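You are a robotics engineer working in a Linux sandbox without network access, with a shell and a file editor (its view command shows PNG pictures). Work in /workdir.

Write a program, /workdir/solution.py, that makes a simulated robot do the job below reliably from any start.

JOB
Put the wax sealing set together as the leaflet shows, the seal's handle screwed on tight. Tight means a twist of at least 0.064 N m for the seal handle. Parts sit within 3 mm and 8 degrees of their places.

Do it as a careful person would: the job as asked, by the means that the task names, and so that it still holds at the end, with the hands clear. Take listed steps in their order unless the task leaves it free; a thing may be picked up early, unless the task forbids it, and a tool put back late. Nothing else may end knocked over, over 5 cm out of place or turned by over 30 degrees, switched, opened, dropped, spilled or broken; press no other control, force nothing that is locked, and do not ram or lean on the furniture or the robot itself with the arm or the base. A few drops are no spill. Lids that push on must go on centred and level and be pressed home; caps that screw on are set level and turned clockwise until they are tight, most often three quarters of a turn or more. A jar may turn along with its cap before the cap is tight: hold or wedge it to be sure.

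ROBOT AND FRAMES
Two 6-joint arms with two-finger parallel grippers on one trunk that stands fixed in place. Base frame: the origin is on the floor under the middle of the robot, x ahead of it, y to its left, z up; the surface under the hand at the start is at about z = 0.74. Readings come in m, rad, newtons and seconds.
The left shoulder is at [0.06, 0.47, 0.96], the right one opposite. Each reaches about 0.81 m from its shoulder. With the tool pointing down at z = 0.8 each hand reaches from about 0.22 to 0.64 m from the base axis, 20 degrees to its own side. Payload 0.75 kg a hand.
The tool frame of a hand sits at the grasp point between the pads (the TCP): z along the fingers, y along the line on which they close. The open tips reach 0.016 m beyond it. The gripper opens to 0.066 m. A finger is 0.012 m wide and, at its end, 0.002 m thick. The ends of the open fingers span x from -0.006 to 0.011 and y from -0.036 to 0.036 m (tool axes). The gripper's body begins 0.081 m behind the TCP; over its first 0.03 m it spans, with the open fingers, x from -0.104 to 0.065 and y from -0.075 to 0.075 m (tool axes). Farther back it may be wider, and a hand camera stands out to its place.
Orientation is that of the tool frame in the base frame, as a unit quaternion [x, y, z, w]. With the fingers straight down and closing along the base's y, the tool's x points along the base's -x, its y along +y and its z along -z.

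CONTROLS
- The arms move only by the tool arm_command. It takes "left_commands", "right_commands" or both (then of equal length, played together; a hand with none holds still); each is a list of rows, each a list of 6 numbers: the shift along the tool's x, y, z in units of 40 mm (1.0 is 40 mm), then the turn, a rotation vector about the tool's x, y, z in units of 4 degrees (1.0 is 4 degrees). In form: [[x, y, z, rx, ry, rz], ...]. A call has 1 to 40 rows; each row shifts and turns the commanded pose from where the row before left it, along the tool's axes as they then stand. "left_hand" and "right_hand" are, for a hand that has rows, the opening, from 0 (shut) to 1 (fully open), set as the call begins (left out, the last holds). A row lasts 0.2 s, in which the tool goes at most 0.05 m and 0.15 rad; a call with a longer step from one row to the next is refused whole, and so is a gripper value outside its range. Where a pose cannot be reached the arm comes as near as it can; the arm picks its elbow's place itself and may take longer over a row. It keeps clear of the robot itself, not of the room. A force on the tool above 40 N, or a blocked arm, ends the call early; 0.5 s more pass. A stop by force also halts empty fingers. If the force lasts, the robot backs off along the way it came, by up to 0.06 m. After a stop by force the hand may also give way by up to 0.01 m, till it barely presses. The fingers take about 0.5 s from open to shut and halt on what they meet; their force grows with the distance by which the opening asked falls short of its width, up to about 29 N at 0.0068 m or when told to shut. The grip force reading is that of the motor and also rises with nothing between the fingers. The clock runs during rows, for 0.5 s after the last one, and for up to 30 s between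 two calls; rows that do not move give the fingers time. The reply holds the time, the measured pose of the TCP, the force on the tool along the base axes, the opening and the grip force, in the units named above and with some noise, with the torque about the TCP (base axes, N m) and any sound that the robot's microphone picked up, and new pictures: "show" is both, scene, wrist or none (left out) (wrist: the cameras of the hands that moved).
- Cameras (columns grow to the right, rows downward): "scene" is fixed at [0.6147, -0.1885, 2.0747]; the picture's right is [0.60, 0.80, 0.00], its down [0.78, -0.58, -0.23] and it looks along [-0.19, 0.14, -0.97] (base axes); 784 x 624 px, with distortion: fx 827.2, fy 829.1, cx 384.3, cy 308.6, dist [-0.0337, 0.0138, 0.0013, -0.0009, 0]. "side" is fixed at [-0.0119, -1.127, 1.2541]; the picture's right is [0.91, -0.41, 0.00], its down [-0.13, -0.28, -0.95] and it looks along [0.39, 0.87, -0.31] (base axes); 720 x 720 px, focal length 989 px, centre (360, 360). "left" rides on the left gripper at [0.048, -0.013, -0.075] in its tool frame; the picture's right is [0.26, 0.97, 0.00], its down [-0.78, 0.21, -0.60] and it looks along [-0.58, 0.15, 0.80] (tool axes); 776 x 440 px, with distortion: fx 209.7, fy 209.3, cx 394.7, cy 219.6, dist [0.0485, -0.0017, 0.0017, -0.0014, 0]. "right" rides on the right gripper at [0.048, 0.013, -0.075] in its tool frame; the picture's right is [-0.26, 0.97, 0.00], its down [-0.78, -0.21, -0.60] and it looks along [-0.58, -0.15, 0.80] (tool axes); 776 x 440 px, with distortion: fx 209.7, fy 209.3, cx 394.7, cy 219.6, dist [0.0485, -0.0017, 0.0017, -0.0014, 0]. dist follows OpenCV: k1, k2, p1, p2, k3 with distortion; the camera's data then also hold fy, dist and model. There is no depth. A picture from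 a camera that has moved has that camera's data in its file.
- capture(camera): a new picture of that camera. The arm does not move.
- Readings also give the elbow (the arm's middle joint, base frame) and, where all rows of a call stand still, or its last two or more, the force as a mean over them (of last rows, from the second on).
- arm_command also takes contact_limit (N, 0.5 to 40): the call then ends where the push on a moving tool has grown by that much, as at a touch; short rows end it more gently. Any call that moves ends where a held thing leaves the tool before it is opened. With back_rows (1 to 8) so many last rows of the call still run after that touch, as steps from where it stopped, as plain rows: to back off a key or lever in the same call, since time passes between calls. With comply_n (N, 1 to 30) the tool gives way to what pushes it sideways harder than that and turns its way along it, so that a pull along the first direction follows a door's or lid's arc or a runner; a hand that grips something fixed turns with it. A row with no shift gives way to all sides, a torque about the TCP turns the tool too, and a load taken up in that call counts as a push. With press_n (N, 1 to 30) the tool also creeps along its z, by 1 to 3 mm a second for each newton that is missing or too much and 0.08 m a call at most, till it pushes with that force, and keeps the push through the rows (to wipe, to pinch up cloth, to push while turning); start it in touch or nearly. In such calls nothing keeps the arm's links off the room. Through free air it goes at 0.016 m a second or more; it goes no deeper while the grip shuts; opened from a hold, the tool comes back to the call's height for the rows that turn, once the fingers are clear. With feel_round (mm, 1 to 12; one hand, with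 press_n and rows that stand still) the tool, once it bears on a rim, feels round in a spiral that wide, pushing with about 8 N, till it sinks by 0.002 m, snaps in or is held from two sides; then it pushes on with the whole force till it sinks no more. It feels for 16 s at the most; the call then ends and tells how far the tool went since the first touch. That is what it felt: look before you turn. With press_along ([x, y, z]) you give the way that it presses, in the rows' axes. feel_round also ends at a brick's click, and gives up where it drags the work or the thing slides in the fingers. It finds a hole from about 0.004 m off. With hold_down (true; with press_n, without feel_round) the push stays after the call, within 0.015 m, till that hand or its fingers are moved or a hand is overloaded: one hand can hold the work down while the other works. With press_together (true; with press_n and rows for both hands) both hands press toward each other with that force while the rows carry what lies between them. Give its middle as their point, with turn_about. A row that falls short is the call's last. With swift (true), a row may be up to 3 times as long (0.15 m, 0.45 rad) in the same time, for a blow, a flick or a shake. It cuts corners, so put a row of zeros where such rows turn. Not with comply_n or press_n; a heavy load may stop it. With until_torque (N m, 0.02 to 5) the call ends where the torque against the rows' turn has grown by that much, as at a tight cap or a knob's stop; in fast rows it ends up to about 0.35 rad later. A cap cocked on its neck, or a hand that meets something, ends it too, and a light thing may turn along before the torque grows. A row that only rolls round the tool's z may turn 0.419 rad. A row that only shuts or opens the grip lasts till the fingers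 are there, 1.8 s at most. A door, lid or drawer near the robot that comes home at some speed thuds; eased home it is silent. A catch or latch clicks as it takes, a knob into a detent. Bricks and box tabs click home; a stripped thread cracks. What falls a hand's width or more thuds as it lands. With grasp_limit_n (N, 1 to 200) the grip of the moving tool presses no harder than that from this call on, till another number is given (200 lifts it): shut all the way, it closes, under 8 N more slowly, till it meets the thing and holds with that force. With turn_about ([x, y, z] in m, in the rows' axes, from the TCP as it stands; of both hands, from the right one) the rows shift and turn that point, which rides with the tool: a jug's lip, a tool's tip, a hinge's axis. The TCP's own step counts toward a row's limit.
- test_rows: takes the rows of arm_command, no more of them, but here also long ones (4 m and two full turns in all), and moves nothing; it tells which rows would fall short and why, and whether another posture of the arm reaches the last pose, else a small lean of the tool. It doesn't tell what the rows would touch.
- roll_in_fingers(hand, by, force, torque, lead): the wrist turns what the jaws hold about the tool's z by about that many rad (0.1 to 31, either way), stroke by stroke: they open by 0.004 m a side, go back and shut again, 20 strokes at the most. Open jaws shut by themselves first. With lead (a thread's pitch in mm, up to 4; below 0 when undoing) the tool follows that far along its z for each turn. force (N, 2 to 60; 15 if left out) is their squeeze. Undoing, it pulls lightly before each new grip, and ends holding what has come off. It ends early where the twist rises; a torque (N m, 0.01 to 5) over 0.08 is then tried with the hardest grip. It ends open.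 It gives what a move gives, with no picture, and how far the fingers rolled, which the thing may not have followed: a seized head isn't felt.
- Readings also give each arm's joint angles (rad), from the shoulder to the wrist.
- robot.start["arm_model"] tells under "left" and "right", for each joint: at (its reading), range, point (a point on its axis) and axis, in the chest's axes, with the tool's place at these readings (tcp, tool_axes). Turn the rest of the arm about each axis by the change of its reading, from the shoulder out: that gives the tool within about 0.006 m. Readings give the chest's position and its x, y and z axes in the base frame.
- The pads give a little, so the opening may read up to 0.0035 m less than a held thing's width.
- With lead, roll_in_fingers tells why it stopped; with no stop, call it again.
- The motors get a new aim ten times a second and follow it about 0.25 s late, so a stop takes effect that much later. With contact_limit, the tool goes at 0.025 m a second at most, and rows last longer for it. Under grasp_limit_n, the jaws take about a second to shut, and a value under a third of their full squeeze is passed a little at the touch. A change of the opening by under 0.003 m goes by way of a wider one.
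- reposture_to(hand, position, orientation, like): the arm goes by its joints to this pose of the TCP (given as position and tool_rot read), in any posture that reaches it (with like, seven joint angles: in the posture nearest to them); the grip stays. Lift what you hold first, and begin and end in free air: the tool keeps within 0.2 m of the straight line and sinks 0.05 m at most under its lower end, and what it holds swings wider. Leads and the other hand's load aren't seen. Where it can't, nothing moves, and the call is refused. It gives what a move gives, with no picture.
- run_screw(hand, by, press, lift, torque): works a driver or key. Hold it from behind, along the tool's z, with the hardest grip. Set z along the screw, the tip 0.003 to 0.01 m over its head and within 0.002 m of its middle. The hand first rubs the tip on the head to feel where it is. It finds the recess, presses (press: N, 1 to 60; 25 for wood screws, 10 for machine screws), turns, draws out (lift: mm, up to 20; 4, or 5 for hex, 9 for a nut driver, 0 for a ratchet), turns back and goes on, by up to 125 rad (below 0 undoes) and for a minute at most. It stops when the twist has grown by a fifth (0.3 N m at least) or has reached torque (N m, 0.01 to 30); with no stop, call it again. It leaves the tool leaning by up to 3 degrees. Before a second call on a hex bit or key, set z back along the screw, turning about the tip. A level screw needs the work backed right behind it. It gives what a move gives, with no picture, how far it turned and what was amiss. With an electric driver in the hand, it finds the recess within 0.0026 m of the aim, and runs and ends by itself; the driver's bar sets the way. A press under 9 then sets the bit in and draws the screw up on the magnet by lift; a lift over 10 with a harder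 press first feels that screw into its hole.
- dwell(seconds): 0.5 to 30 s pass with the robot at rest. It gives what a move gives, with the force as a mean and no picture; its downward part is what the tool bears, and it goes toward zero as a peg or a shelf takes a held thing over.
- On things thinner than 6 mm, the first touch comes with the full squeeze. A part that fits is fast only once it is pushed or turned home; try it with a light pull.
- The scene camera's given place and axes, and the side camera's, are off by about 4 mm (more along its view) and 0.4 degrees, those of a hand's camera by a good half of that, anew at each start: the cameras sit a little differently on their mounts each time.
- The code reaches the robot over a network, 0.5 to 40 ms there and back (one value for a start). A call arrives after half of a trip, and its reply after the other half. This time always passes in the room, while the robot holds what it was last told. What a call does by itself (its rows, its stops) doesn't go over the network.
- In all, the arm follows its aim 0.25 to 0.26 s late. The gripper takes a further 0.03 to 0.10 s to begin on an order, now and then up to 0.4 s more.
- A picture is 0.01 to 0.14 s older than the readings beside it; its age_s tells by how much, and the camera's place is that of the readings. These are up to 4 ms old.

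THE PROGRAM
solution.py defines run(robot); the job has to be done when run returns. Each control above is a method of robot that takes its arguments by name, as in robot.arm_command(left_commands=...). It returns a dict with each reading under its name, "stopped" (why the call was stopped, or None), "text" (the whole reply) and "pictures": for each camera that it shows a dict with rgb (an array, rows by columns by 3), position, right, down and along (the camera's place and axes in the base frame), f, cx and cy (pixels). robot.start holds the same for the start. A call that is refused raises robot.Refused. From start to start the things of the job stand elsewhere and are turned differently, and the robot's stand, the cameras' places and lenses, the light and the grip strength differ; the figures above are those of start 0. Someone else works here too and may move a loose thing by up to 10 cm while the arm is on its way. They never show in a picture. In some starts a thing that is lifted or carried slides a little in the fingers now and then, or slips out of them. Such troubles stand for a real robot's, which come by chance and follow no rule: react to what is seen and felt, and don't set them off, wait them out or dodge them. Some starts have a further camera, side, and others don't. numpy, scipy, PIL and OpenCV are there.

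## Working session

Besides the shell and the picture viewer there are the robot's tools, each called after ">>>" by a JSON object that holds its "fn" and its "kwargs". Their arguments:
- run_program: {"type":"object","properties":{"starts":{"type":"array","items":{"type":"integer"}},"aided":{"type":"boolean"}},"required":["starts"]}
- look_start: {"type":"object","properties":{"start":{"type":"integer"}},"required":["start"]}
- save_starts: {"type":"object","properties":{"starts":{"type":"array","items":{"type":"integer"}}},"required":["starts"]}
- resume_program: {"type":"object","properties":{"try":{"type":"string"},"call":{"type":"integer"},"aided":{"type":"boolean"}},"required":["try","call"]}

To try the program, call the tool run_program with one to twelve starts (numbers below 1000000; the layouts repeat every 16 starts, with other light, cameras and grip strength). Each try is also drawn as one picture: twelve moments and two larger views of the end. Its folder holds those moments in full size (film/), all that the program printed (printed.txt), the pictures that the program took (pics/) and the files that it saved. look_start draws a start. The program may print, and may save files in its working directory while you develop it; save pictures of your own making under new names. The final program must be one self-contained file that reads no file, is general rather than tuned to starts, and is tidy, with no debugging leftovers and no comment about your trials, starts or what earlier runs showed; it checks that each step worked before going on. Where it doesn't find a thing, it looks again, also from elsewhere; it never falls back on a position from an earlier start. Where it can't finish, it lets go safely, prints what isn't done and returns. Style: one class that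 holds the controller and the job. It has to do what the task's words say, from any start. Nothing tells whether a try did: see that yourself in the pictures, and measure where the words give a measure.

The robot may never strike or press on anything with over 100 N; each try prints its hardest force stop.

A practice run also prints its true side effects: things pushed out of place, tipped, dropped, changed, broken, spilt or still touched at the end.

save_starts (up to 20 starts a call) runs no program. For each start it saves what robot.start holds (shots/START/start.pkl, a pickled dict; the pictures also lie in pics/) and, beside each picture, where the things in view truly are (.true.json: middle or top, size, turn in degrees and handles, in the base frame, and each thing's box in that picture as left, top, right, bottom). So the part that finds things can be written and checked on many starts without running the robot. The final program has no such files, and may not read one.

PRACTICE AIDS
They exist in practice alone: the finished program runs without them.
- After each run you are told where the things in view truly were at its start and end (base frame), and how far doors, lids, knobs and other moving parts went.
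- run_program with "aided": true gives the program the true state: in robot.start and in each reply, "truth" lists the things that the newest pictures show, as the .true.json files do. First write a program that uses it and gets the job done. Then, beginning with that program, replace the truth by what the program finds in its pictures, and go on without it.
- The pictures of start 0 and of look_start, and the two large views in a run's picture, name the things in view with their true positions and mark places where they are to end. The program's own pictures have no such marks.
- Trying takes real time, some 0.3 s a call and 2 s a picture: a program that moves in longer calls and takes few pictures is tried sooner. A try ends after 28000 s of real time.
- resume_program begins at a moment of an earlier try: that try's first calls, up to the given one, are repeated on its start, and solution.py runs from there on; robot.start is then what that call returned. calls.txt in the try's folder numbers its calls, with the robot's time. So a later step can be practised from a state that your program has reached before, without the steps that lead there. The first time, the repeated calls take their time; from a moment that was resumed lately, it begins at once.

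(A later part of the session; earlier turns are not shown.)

View /workdir/v/sc0.png

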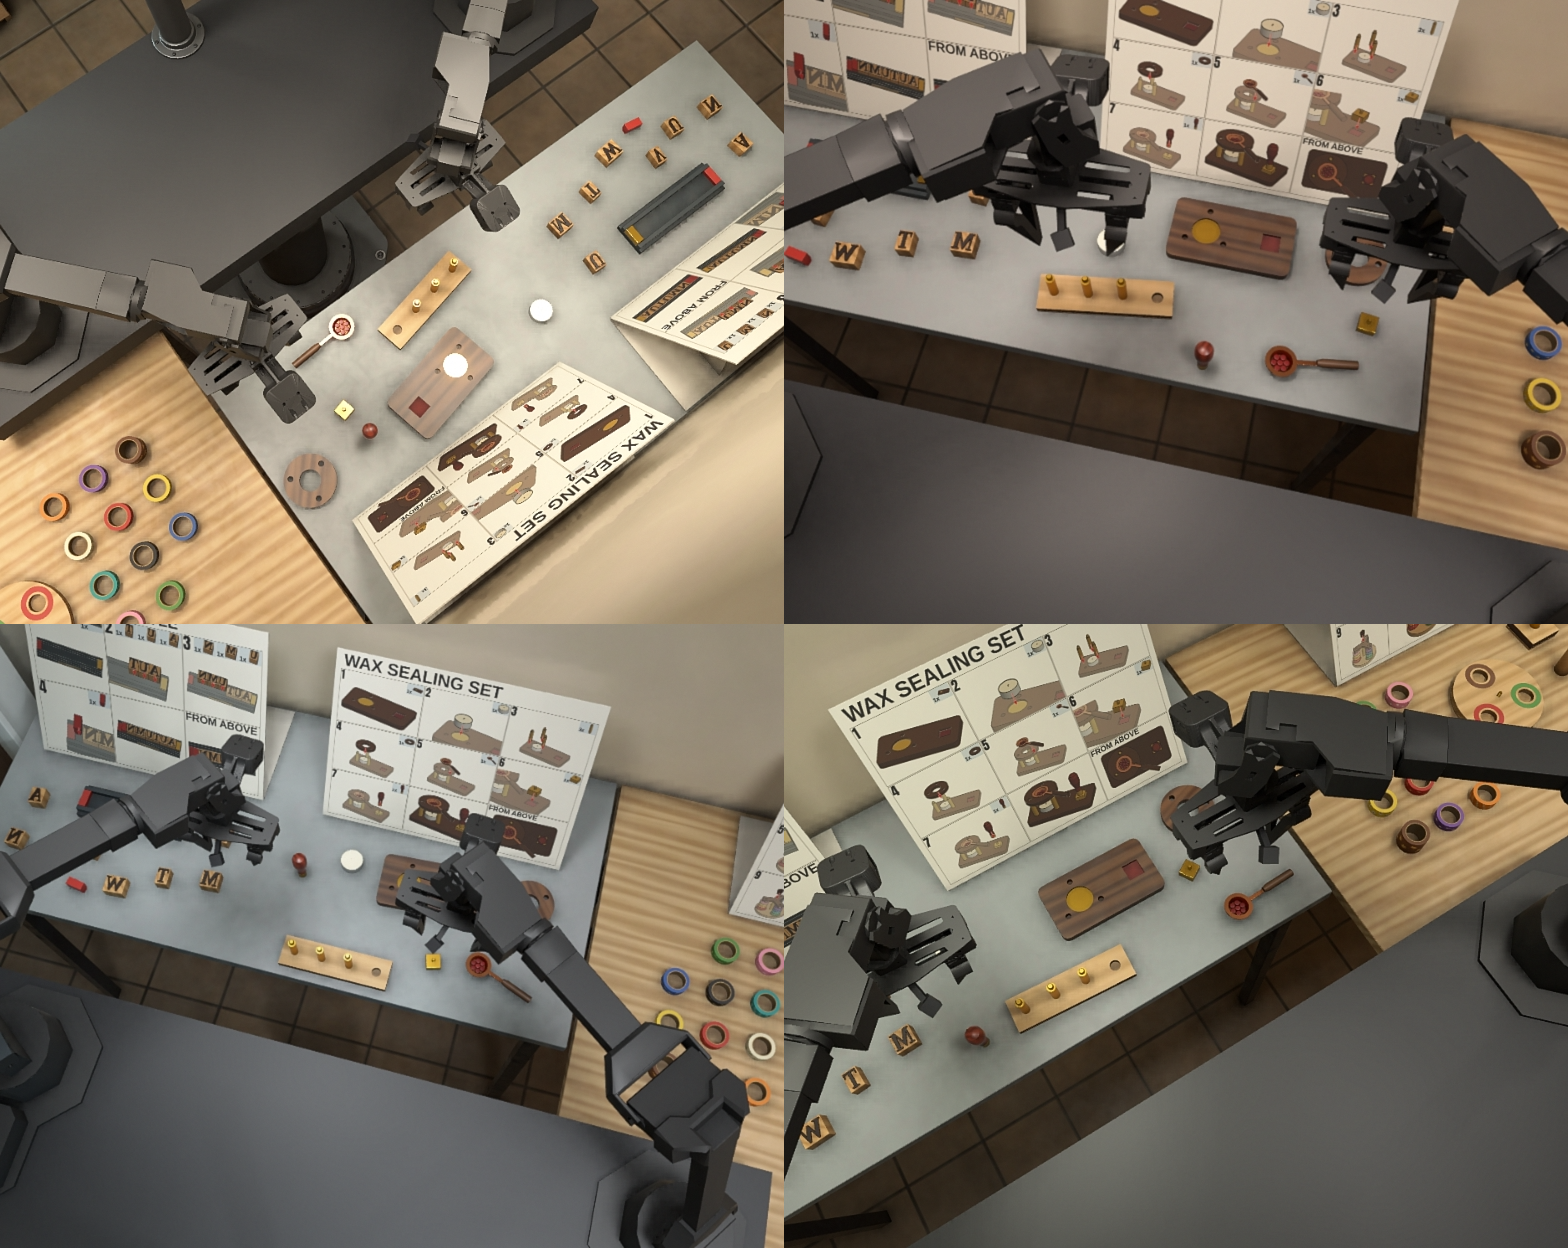

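View /workdir/v/sc2.png

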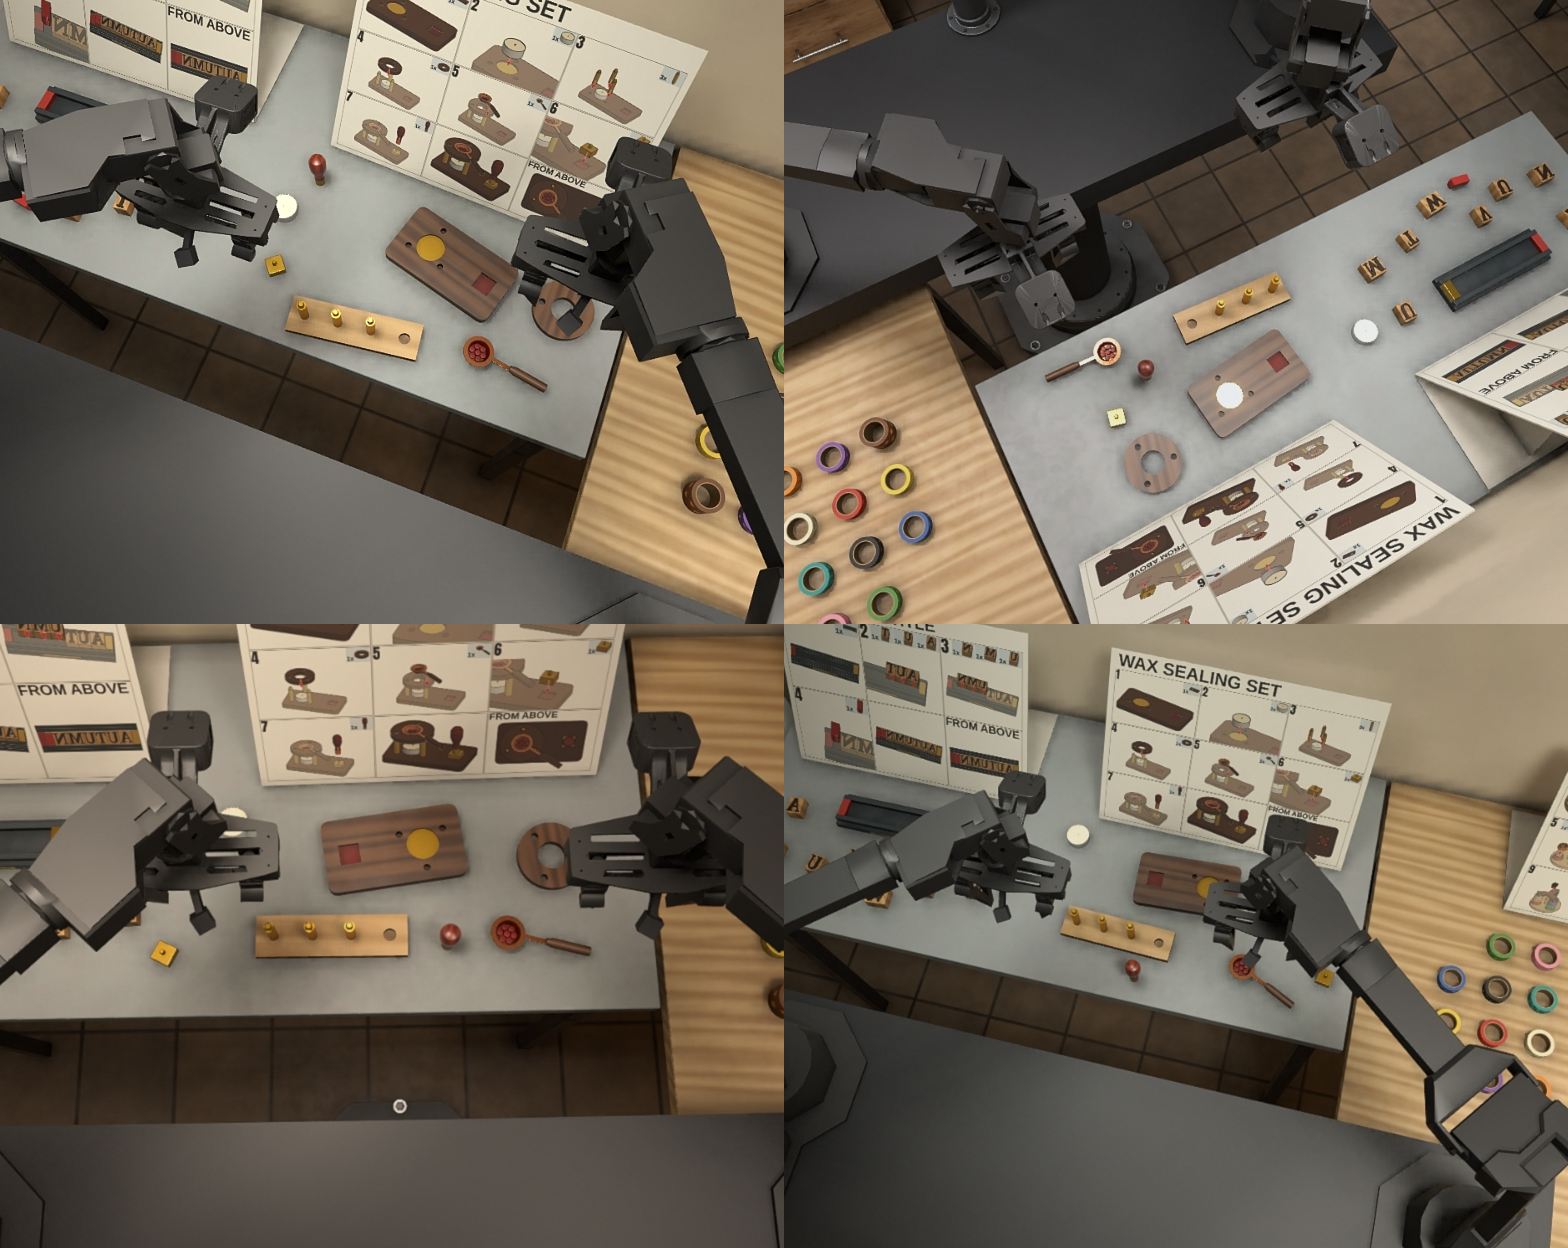

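```bash
cd /workdir; python3 -c "
import cv2,numpy as np
a=cv2.imread('shots/3/pics/000_scene.png')[0:280,30:420]
cv2.imwrite('v/a.png',cv2.resize(a,None,fx=3.5,fy=3.5,interpolation=cv2.INTER_CUBIC))
a=cv2.imread('shots/10/pics/000_scene.png')[0:170,230:640]
b=cv2.imread('shots/1/pics/000_scene.png')[0:220,300:710]
cv2.imwrite('v/b.png',cv2.resize(np.vstack([a,b]),None,fx=3.5,fy=3.5,interpolation=cv2.INTER_CUBIC))
"
```

```text
(no output)
```

View /workdir/v/a.png

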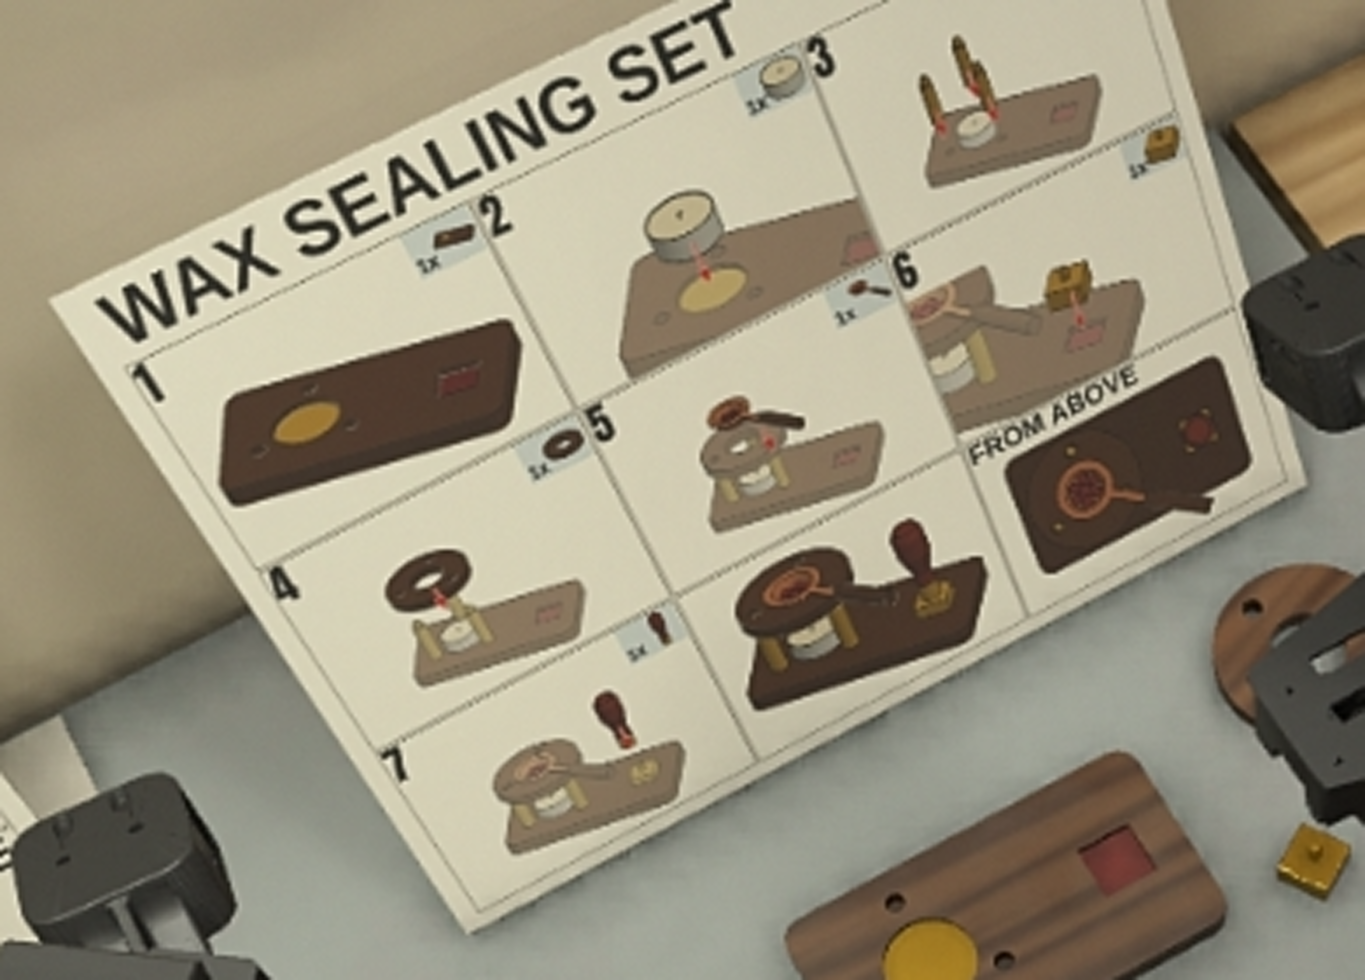

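View /workdir/v/b.png

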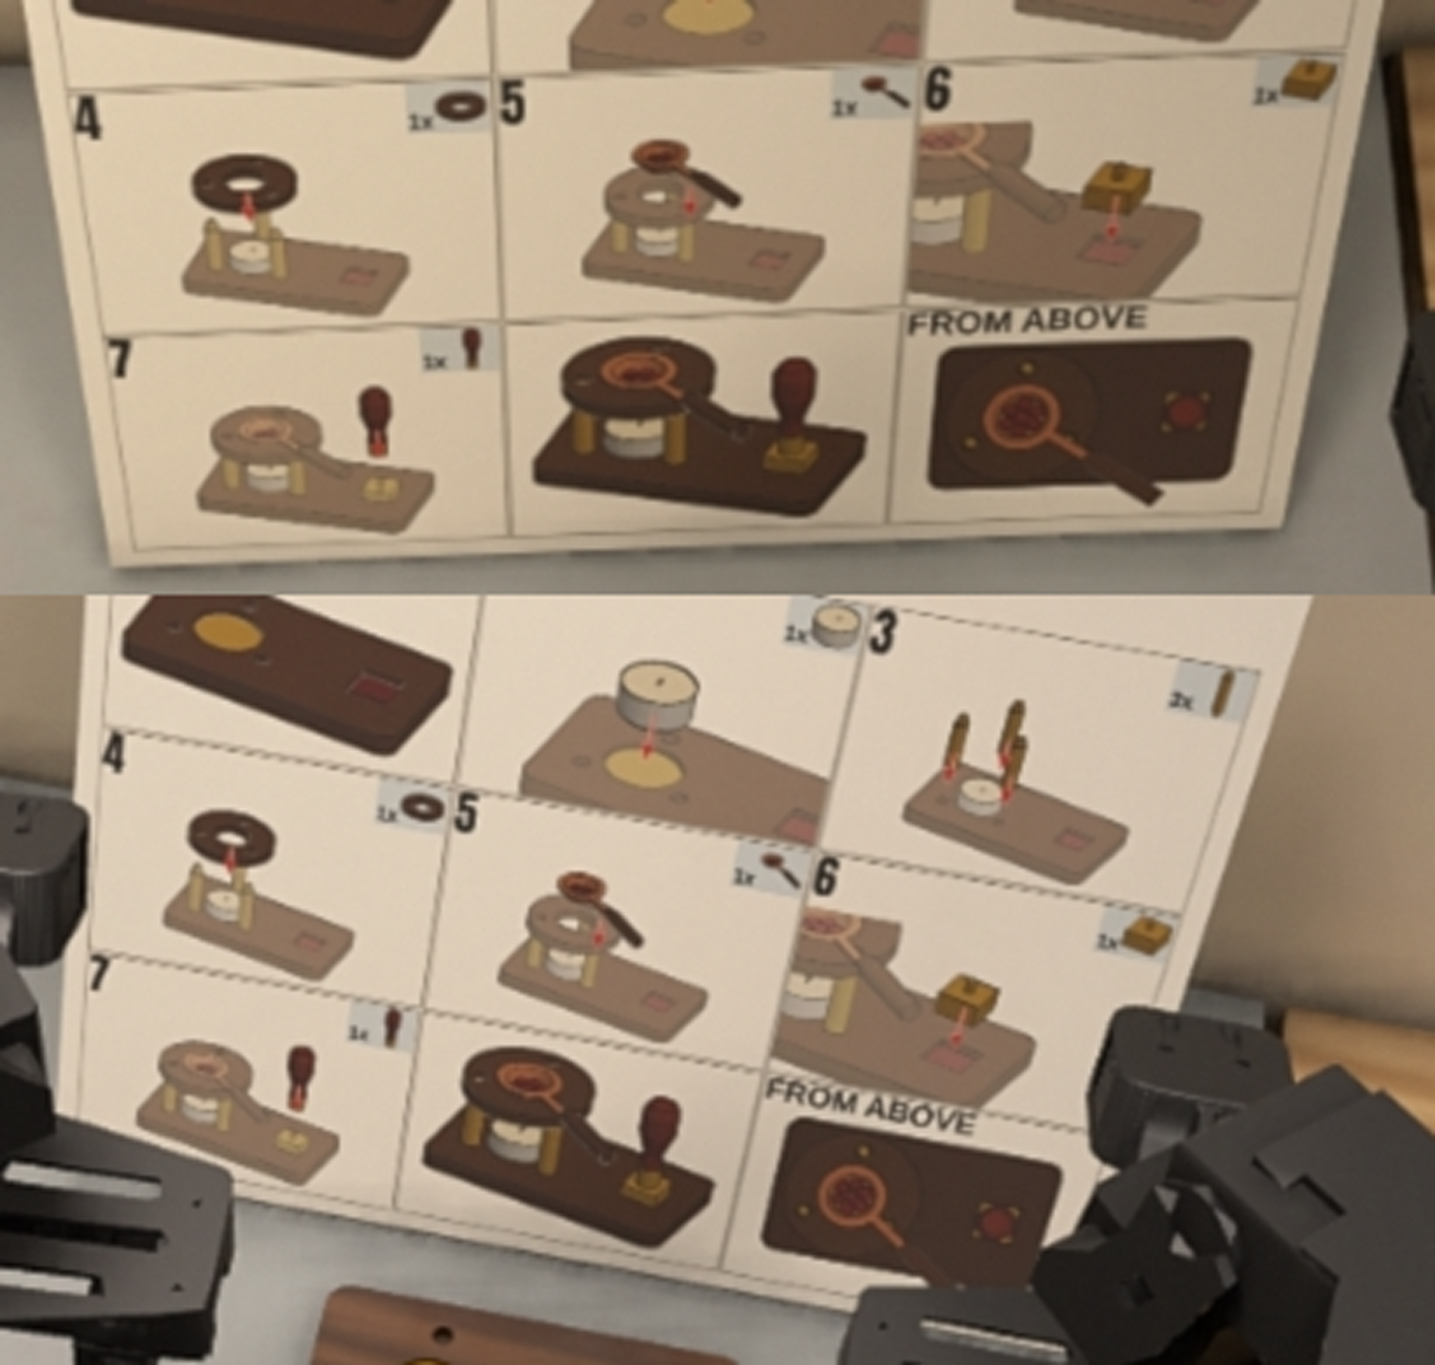

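>>> {"fn": "look_start", "kwargs": {"start": 10}}

```text
time: 0.0
left_position: [0.3779, 0.18, 0.9886]
left_tool_rot: [0.0, 1.0, 0.004, -0.004]
left_contact_force: [-0.5, -0.3, -0.4]
left_ft_torque: [0.0, 0.01, 0.01]
left_grip_width: 0.0656
left_grasp_force: 0.1
left_joint angles: [0.74, 0.265, 0.0, 1.459, 0.0, 1.431, 0.738]
left_elbow: [0.1602, 0.3773, 1.2317]
right_position: [0.3674, -0.1997, 0.9992]
right_tool_rot: [-0.001, 1.0, -0.004, -0.004]
right_contact_force: [-0.7, -0.2, 0.2]
right_ft_torque: [0.03, -0.01, -0.01]
right_grip_width: 0.0658
right_grasp_force: 0.0
right_joint angles: [0.721, 0.188, 0.0, 1.531, 0.0, 1.433, 0.719]
right_elbow: [0.1449, -0.3945, 1.2441]
chest position: [0.0, -0.0, 0.9601]
chest axes: [[1.0, 0.0, 0.0], [0.0, 1.0, 0.0], [0.0, 0.0, 1.0]]
pictures: runs/002_start10/pics/000_scene.png, runs/002_start10/pics/000_right.png, runs/002_start10/pics/000_left.png, runs/002_start10/pics/000_side.png
```

View /workdir/runs/002_start10/pics/000_side.png

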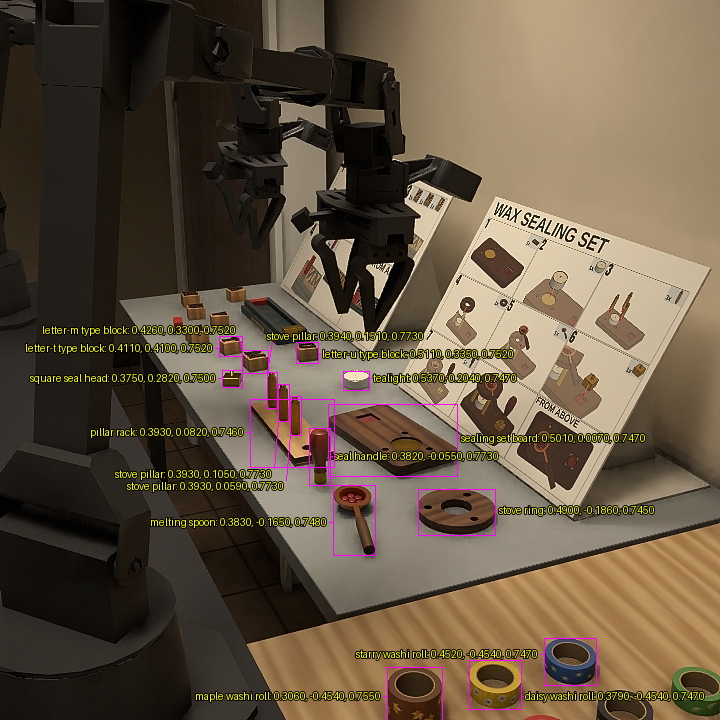

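```bash
cd /workdir; python3 -c "
import cv2,numpy as np
ims=[cv2.imread(f'shots/{s}/pics/000_side.png') for s in range(16)]
print([i.shape for i in ims])
ims=[cv2.resize(i,(400,400),interpolation=cv2.INTER_AREA) for i in ims]
cv2.imwrite('v/a.png',np.vstack([np.hstack(ims[4*j:4*j+4]) for j in range(4)]))
"
```

```text
[(720, 720, 3), (720, 720, 3), (720, 720, 3), (720, 720, 3), (720, 720, 3), (720, 720, 3), (720, 720, 3), (720, 720, 3), (720, 720, 3), (720, 720, 3), (720, 720, 3), (720, 720, 3), (720, 720, 3), (720, 720, 3), (720, 720, 3), (720, 720, 3)]
```

View /workdir/v/a.png

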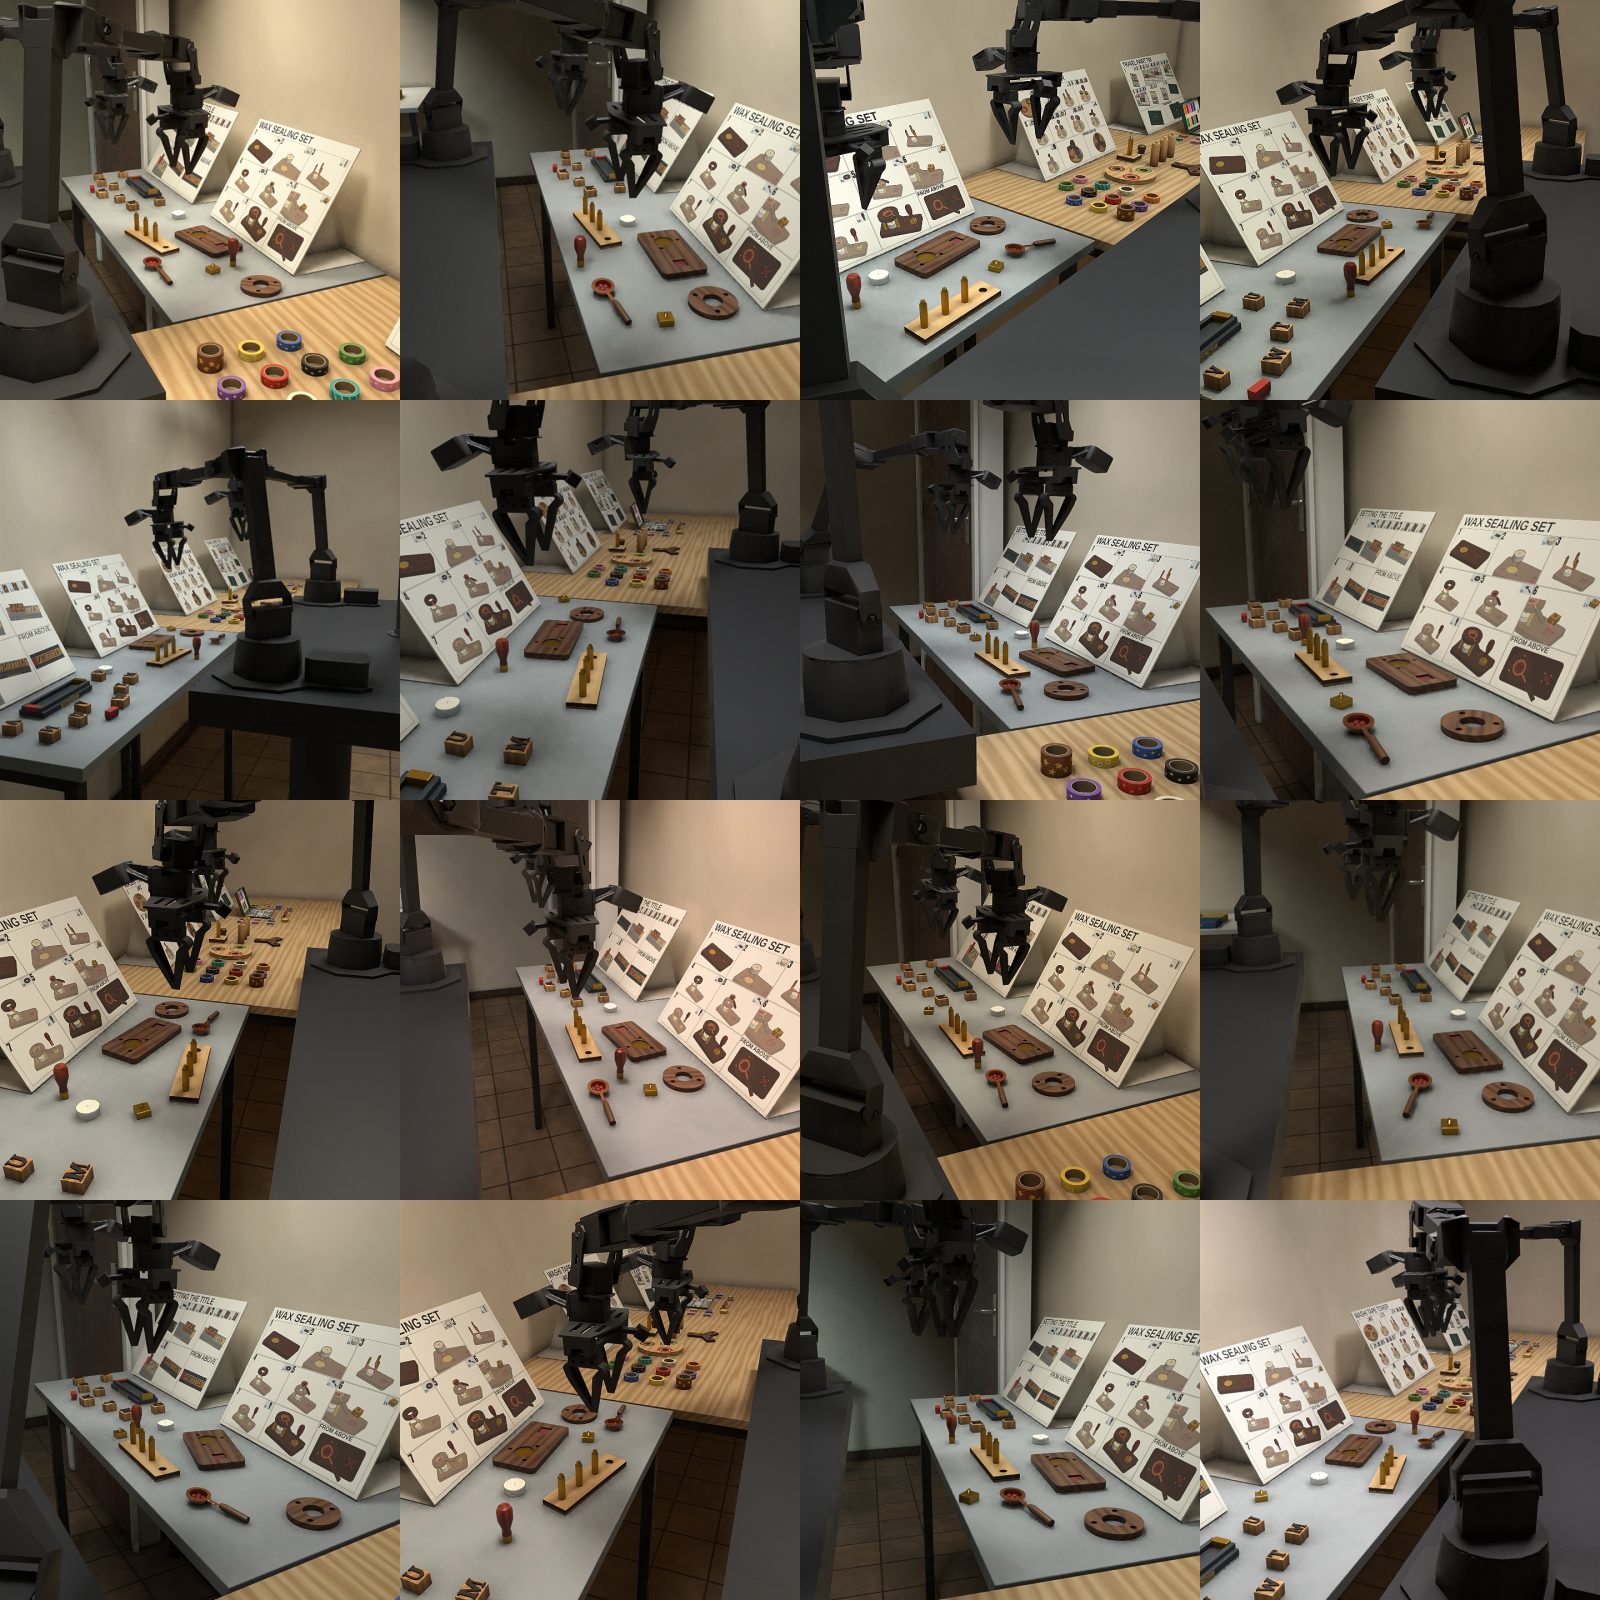

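```bash
cd /workdir; mkdir -p exp; cat > exp/lib0.py <<'E'
import numpy as np, pickle, time
from scipy.spatial.transform import Rotation as Rot
np.set_printoptions(precision=4,suppress=True,linewidth=160)
def RR(az,lean):
    a,t=np.radians(az),np.radians(lean)
    z=np.array([np.sin(t)*np.cos(a),np.sin(t)*np.sin(a),-np.cos(t)]); y=np.array([-np.sin(a),np.cos(a),0])
    return np.column_stack([np.cross(y,z),y,z])
class X:
    def __init__(s,robot):
        s.r=robot; s.last=robot.start; s.log=[]; s.cmd={h:s.read(h) for h in('left','right')}
        s.rec('start',robot.start)
    def read(s,h): return np.array(s.last[h+'_position']),Rot.from_quat(s.last[h+'_tool_rot']).as_matrix()
    def rec(s,tag,rep):
        d={k:v for k,v in rep.items() if k not in('pictures',)}
        d['pictures']={c:dict(p) for c,p in rep.get('pictures',{}).items()}
        d['tag']=tag; d['cmd']=dict(s.cmd); s.log.append(d)
    def save(s): pickle.dump(s.log,open('log.pkl','wb'))
    def rows(s,h,p,R,step=0.025,rstep=0.1):
        p0,R0=s.cmd[h]; p=np.array(p,float); rv=Rot.from_matrix(R0.T@R).as_rotvec()
        n=int(max(1,np.ceil(np.linalg.norm(p-p0)/step),np.ceil(np.linalg.norm(rv)/rstep)))
        rows=[]
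        for i in range(n):
            Ri=R0@Rot.from_rotvec(rv*i/n).as_matrix()
            rows.append(list(Ri.T@(p-p0)/n/0.04)+list(np.degrees(rv/n)/4))
        return [[float(v) for v in r] for r in rows]
    def go(s,h,p,R,hand=None,show=None,still=2,step=0.025,rstep=0.1,tag='',**kw):
        rows=s.rows(h,p,R,step,rstep)+[[0.]*6]*still
        while rows:
            a={h+'_commands':rows[:40]}; rows=rows[40:]
            if hand is not None: a[h+'_hand']=hand
            if show and not rows: a['show']=show
            s.last=s.r.arm_command(**a,**kw)
        s.cmd[h]=(np.array(p,float),R)
        s.rec(tag,s.last); s.pr(h,tag)
        return s.last
    def pr(s,h,tag=''):
        p,R=s.cmd[h]; q,Q=s.read(h); L=s.last
        print(len(s.log)-1,h,tag,'t%.1f'%L['time'],'cmd',p,'err mm',np.round((q-p)*1e3,1),'deg',np.round(np.degrees(Rot.from_matrix(Q@R.T).as_rotvec()),1),'F',L[h+'_contact_force'],'T',L[h+'_ft_torque'],'w',L[h+'_grip_width'],L[h+'_grasp_force'],'q',L[h+'_joint angles'],L['stopped'])
    def cap(s,c,tag=''):
        rep=s.r.capture(camera=c); s.rec(tag,rep); return rep
E
cat > exp/e1.py <<'E'
def run(robot):
    x=X(robot)
    try:
        p,R=x.cmd['left']
        for i in range(2): x.go('left',p,R,tag='zero')
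        print(x.last['text'])
        x.go('right',[0.30,-0.38,1.0],RR(20,0))
        x.go('left',[0.36,0.16,0.90],RR(-45,0),show='wrist')
        print(x.last['text']); print(x.last.keys())
        x.go('left',[0.36,0.16,0.90],RR(-45,0),tag='zero')
        x.go('left',[0.38,0.135,0.83],RR(-45,0),show='wrist')
        x.go('left',[0.40,0.11,0.835],RR(-45,20),show='wrist')
        x.go('left',[0.46,0.09,0.85],RR(-45,15),show='wrist')
        x.go('left',[0.50,0.05,0.81],RR(-45,15),show='wrist')
        x.cap('side');x.cap('scene')
        for d in [0.001,0.002,0.003,0.004,0.003,0.002,0.001,0,-0.001,-0.002,-0.003,-0.004]:
            x.go('left',[0.50+d*.707,0.05+d*.707,0.81],RR(-45,15),tag='lat',show='wrist' if abs(d)>0.0035 else None)
        for d in [0.001,0.002,0.003,0.004,0.003,0.002,0.001,0,-0.001,-0.002,-0.003,-0.004]:
            x.go('left',[0.50,0.05,0.81+d],RR(-45,15),tag='vert')
        x.go('left',[0.515,0.03,0.80],RR(-45,25),show='wrist')
        x.go('left',[0.50,0.19,0.85],RR(-30,10),show='wrist')
        x.go('left',[0.52,0.21,0.79],RR(-30,10),show='wrist')
        x.go('left',[0.45,0.21,0.9],RR(-30,10))
        x.go('left',[0.33,0.33,1.0],RR(-30,0))
        x.cap('scene')
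        x.go('right',[0.33,-0.17,0.88],RR(45,0),show='wrist')
        x.go('right',[0.35,-0.11,0.80],RR(45,0),show='wrist')
        x.go('right',[0.37,-0.10,0.80],RR(0,0),show='wrist')
        x.go('right',[0.40,-0.15,0.85],RR(20,0),show='wrist')
        x.go('right',[0.455,-0.15,0.79],RR(0,0),show='wrist')
        x.go('right',[0.455,-0.15,0.85],RR(0,0))
        x.go('right',[0.51,-0.14,0.84],RR(40,10),show='wrist')
        x.go('right',[0.51,-0.25,0.84],RR(40,0),show='wrist')
        x.go('right',[0.51,-0.25,0.79],RR(40,0),show='wrist')
        x.go('right',[0.45,-0.2,0.88],RR(40,0))
        x.go('right',[0.52,-0.05,0.85],RR(42,20),show='wrist')
        x.go('right',[0.525,-0.045,0.80],RR(42,20),show='wrist')
        x.cap('side')
        x.go('right',[0.45,-0.1,0.95],RR(42,20))
        x.go('right',[0.55,-0.1,0.95],RR(20,50),show='wrist')
        x.go('right',[0.60,-0.10,0.88],RR(20,45),show='wrist')
        x.go('right',[0.45,-0.15,0.98],RR(20,20))
        t=robot.test_rows(right_commands=x.rows('right',[0.55,0.03,0.8],RR(45,0),step=1,rstep=3))
        print(t)
    finally:
        x.save()
E
cat exp/lib0.py exp/e1.py > solution.py
```

```text
(no output)
```

>>> {"fn": "run_program", "kwargs": {"starts": [0], "aided": true}}

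```text
start 0: the program ran to its end; ended at 87 s after 59 calls; force stops 0; side effects: none; picture: runs/003_start0/film.png
truly, at the start (base frame, m): sealing set board middle [0.515, 0.005, 0.747], turned -78.0 degrees; tealight middle [0.521, 0.21, 0.747], turned 20.0 degrees; stove pillar middle [0.377, 0.136, 0.773], turned -79.0 degrees; stove pillar middle [0.386, 0.091, 0.773], turned -79.0 degrees; stove pillar middle [0.395, 0.046, 0.773], turned -79.0 degrees; stove ring middle [0.514, -0.255, 0.745], turned 140.0 degrees; melting spoon middle [0.347, -0.108, 0.748], turned -88.0 degrees; square seal head middle [0.457, -0.146, 0.75], turned -77.0 degrees; seal handle middle [0.512, -0.135, 0.773], turned -162.0 degrees; pillar rack middle [0.39, 0.068, 0.746], turned -79.0 degrees; letter-m type block middle [0.426, 0.33, 0.752], turned -87.0 degrees; maple washi roll middle [0.306, -0.454, 0.755], turned -90.0 degrees; daisy washi roll middle [0.379, -0.454, 0.747], turned -90.0 degrees; starry washi roll middle [0.452, -0.454, 0.747], turned -90.0 degrees; letter-u type block middle [0.511, 0.335, 0.752], turned -94.0 degrees; letter-t type block middle [0.411, 0.41, 0.752], turned -85.0 degrees
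truly, at the end (base frame, m): sealing set board middle [0.515, 0.005, 0.747], turned -78.0 degrees; tealight middle [0.521, 0.21, 0.747], turned 20.0 degrees; stove pillar middle [0.377, 0.136, 0.773], turned -79.0 degrees; stove pillar middle [0.386, 0.091, 0.773], turned -79.0 degrees; stove pillar middle [0.395, 0.046, 0.773], turned -79.0 degrees; stove ring middle [0.514, -0.255, 0.745], turned 140.0 degrees; melting spoon middle [0.347, -0.108, 0.748], turned -88.0 degrees; square seal head middle [0.457, -0.146, 0.75], turned -77.0 degrees; seal handle middle [0.512, -0.135, 0.773], turned -162.0 degrees; letter-m type block middle [0.426, 0.33, 0.752], turned -87.0 degrees; letter-t type block middle [0.411, 0.41, 0.752], turned -85.0 degrees; letter-w type block middle [0.376, 0.483, 0.752], turned -86.0 degrees; sealing set leaflet middle [0.699, -0.029, 0.873], turned -90.0 degrees; letter-u type block middle [0.511, 0.335, 0.752], turned -94.0 degrees; pillar rack middle [0.39, 0.068, 0.746], turned -79.0 degrees; locking wedge middle [0.361, 0.55, 0.75], turned -10.0 degrees
row 1 (row 1: joint 2 at its end (1 is at the shoulder); short by 0.107 m and 0.227 rad; no clear posture reaches the last pose from here)', 'truth': [{'name': 'sealing set board', 'centre': [0.515, 0.005, 0.747], 'size': [0.17, 0.092, 0.014], 'yaw': -78.0, 'tilt': 0, 'foot_top_z': [0.74, 0.754]}, {'name': 'tealight', 'centre': [0.521, 0.21, 0.747], 'size': [0.038, 0.038, 0.015], 'yaw': 20.0, 'tilt': 0, 'foot_top_z': [0.74, 0.755]}, {'name': 'stove pillar', 'centre': [0.377, 0.136, 0.773], 'size': [0.012, 0.012, 0.056], 'yaw': -79.0, 'tilt': 0, 'foot_top_z': [0.745, 0.801]}, {'name': 'stove pillar', 'centre': [0.386, 0.091, 0.773], 'size': [0.012, 0.012, 0.056], 'yaw': -79.0, 'tilt':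 0, 'foot_top_z': [0.745, 0.801]}, {'name': 'stove pillar', 'centre': [0.395, 0.046, 0.773], 'size': [0.012, 0.012, 0.056], 'yaw': -79.0, 'tilt': 0, 'foot_top_z': [0.745, 0.801]}, {'name': 'stove ring', 'centre': [0.514, -0.255, 0.745], 'size': [0.084, 0.084, 0.01], 'yaw': 140.0, 'tilt': 0, 'foot_top_z': [0.74, 0.75]}, {'name': 'melting spoon', 'centre': [0.347, -0.108, 0.748], 'size': [0.121, 0.04, 0.023], 'yaw': -88.0, 'tilt': 7, 'foot_top_z': [0.729, 0.766]}, {'name': 'square seal head', 'centre': [0.457, -0.146, 0.75], 'size': [0.024, 0.024, 0.021], 'yaw': -77.0, 'tilt': 0, 'foot_top_z': [0.74, 0.761]}, {'name': 'seal handle', 'centre': [0.512, -0.135, 0.773], 'size': [0.024, 0.024, 0.066], 'yaw': -162.0, 'tilt': 0, 'foot_top_z': [0.74, 0.806]}, {'name': 'letter-m type block', 'centre': [0.426, 0.33, 0.752], 'size': [0.031, 0.03, 0.023], 'yaw': -87.0, 'tilt': 0, 'foot_top_z': [0.74, 0.763]}, {'name': 'letter-t type block', 'centre': [0.411, 0.41, 0.752], 'size': [0.021, 0.03, 0.023], 'yaw': -85.0, 'tilt': 0, 'foot_top_z': [0.74, 0.763]}, {'name': 'letter-w type block', 'centre': [0.376, 0.483, 0.752], 'size': [0.035, 0.03, 0.023], 'yaw': -86.0, 'tilt': 0, 'foot_top_z': [0.74, 0.763]}, {'name': 'sealing set leaflet', 'centre': [0.699, -0.029, 0.873], 'size': [0.42, 0.193, 0.265], 'yaw': -90.0, 'tilt': 0, 'foot_top_z': [0.74, 1.005]}, {'name': 'letter-u type block', 'centre': [0.511, 0.335, 0.752], 'size': [0.023, 0.03, 0.023], 'yaw': -94.0, 'tilt': 0, 'foot_top_z': [0.74, 0.763]}, {'name': 'pillar rack', 'centre': [0.39, 0.068, 0.746], 'size': [0.18, 0.05, 0.012], 'yaw': -79.0, 'tilt': 0, 'foot_top_z': [0.74, 0.752]}, {'name': 'locking wedge', 'centre': [0.361, 0.55, 0.75], 'size': [0.014, 0.029, 0.02], 'yaw': -10.0, 'tilt': 0, 'foot_top_z': [0.74, 0.759]}], 'pictures':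 {}}
```

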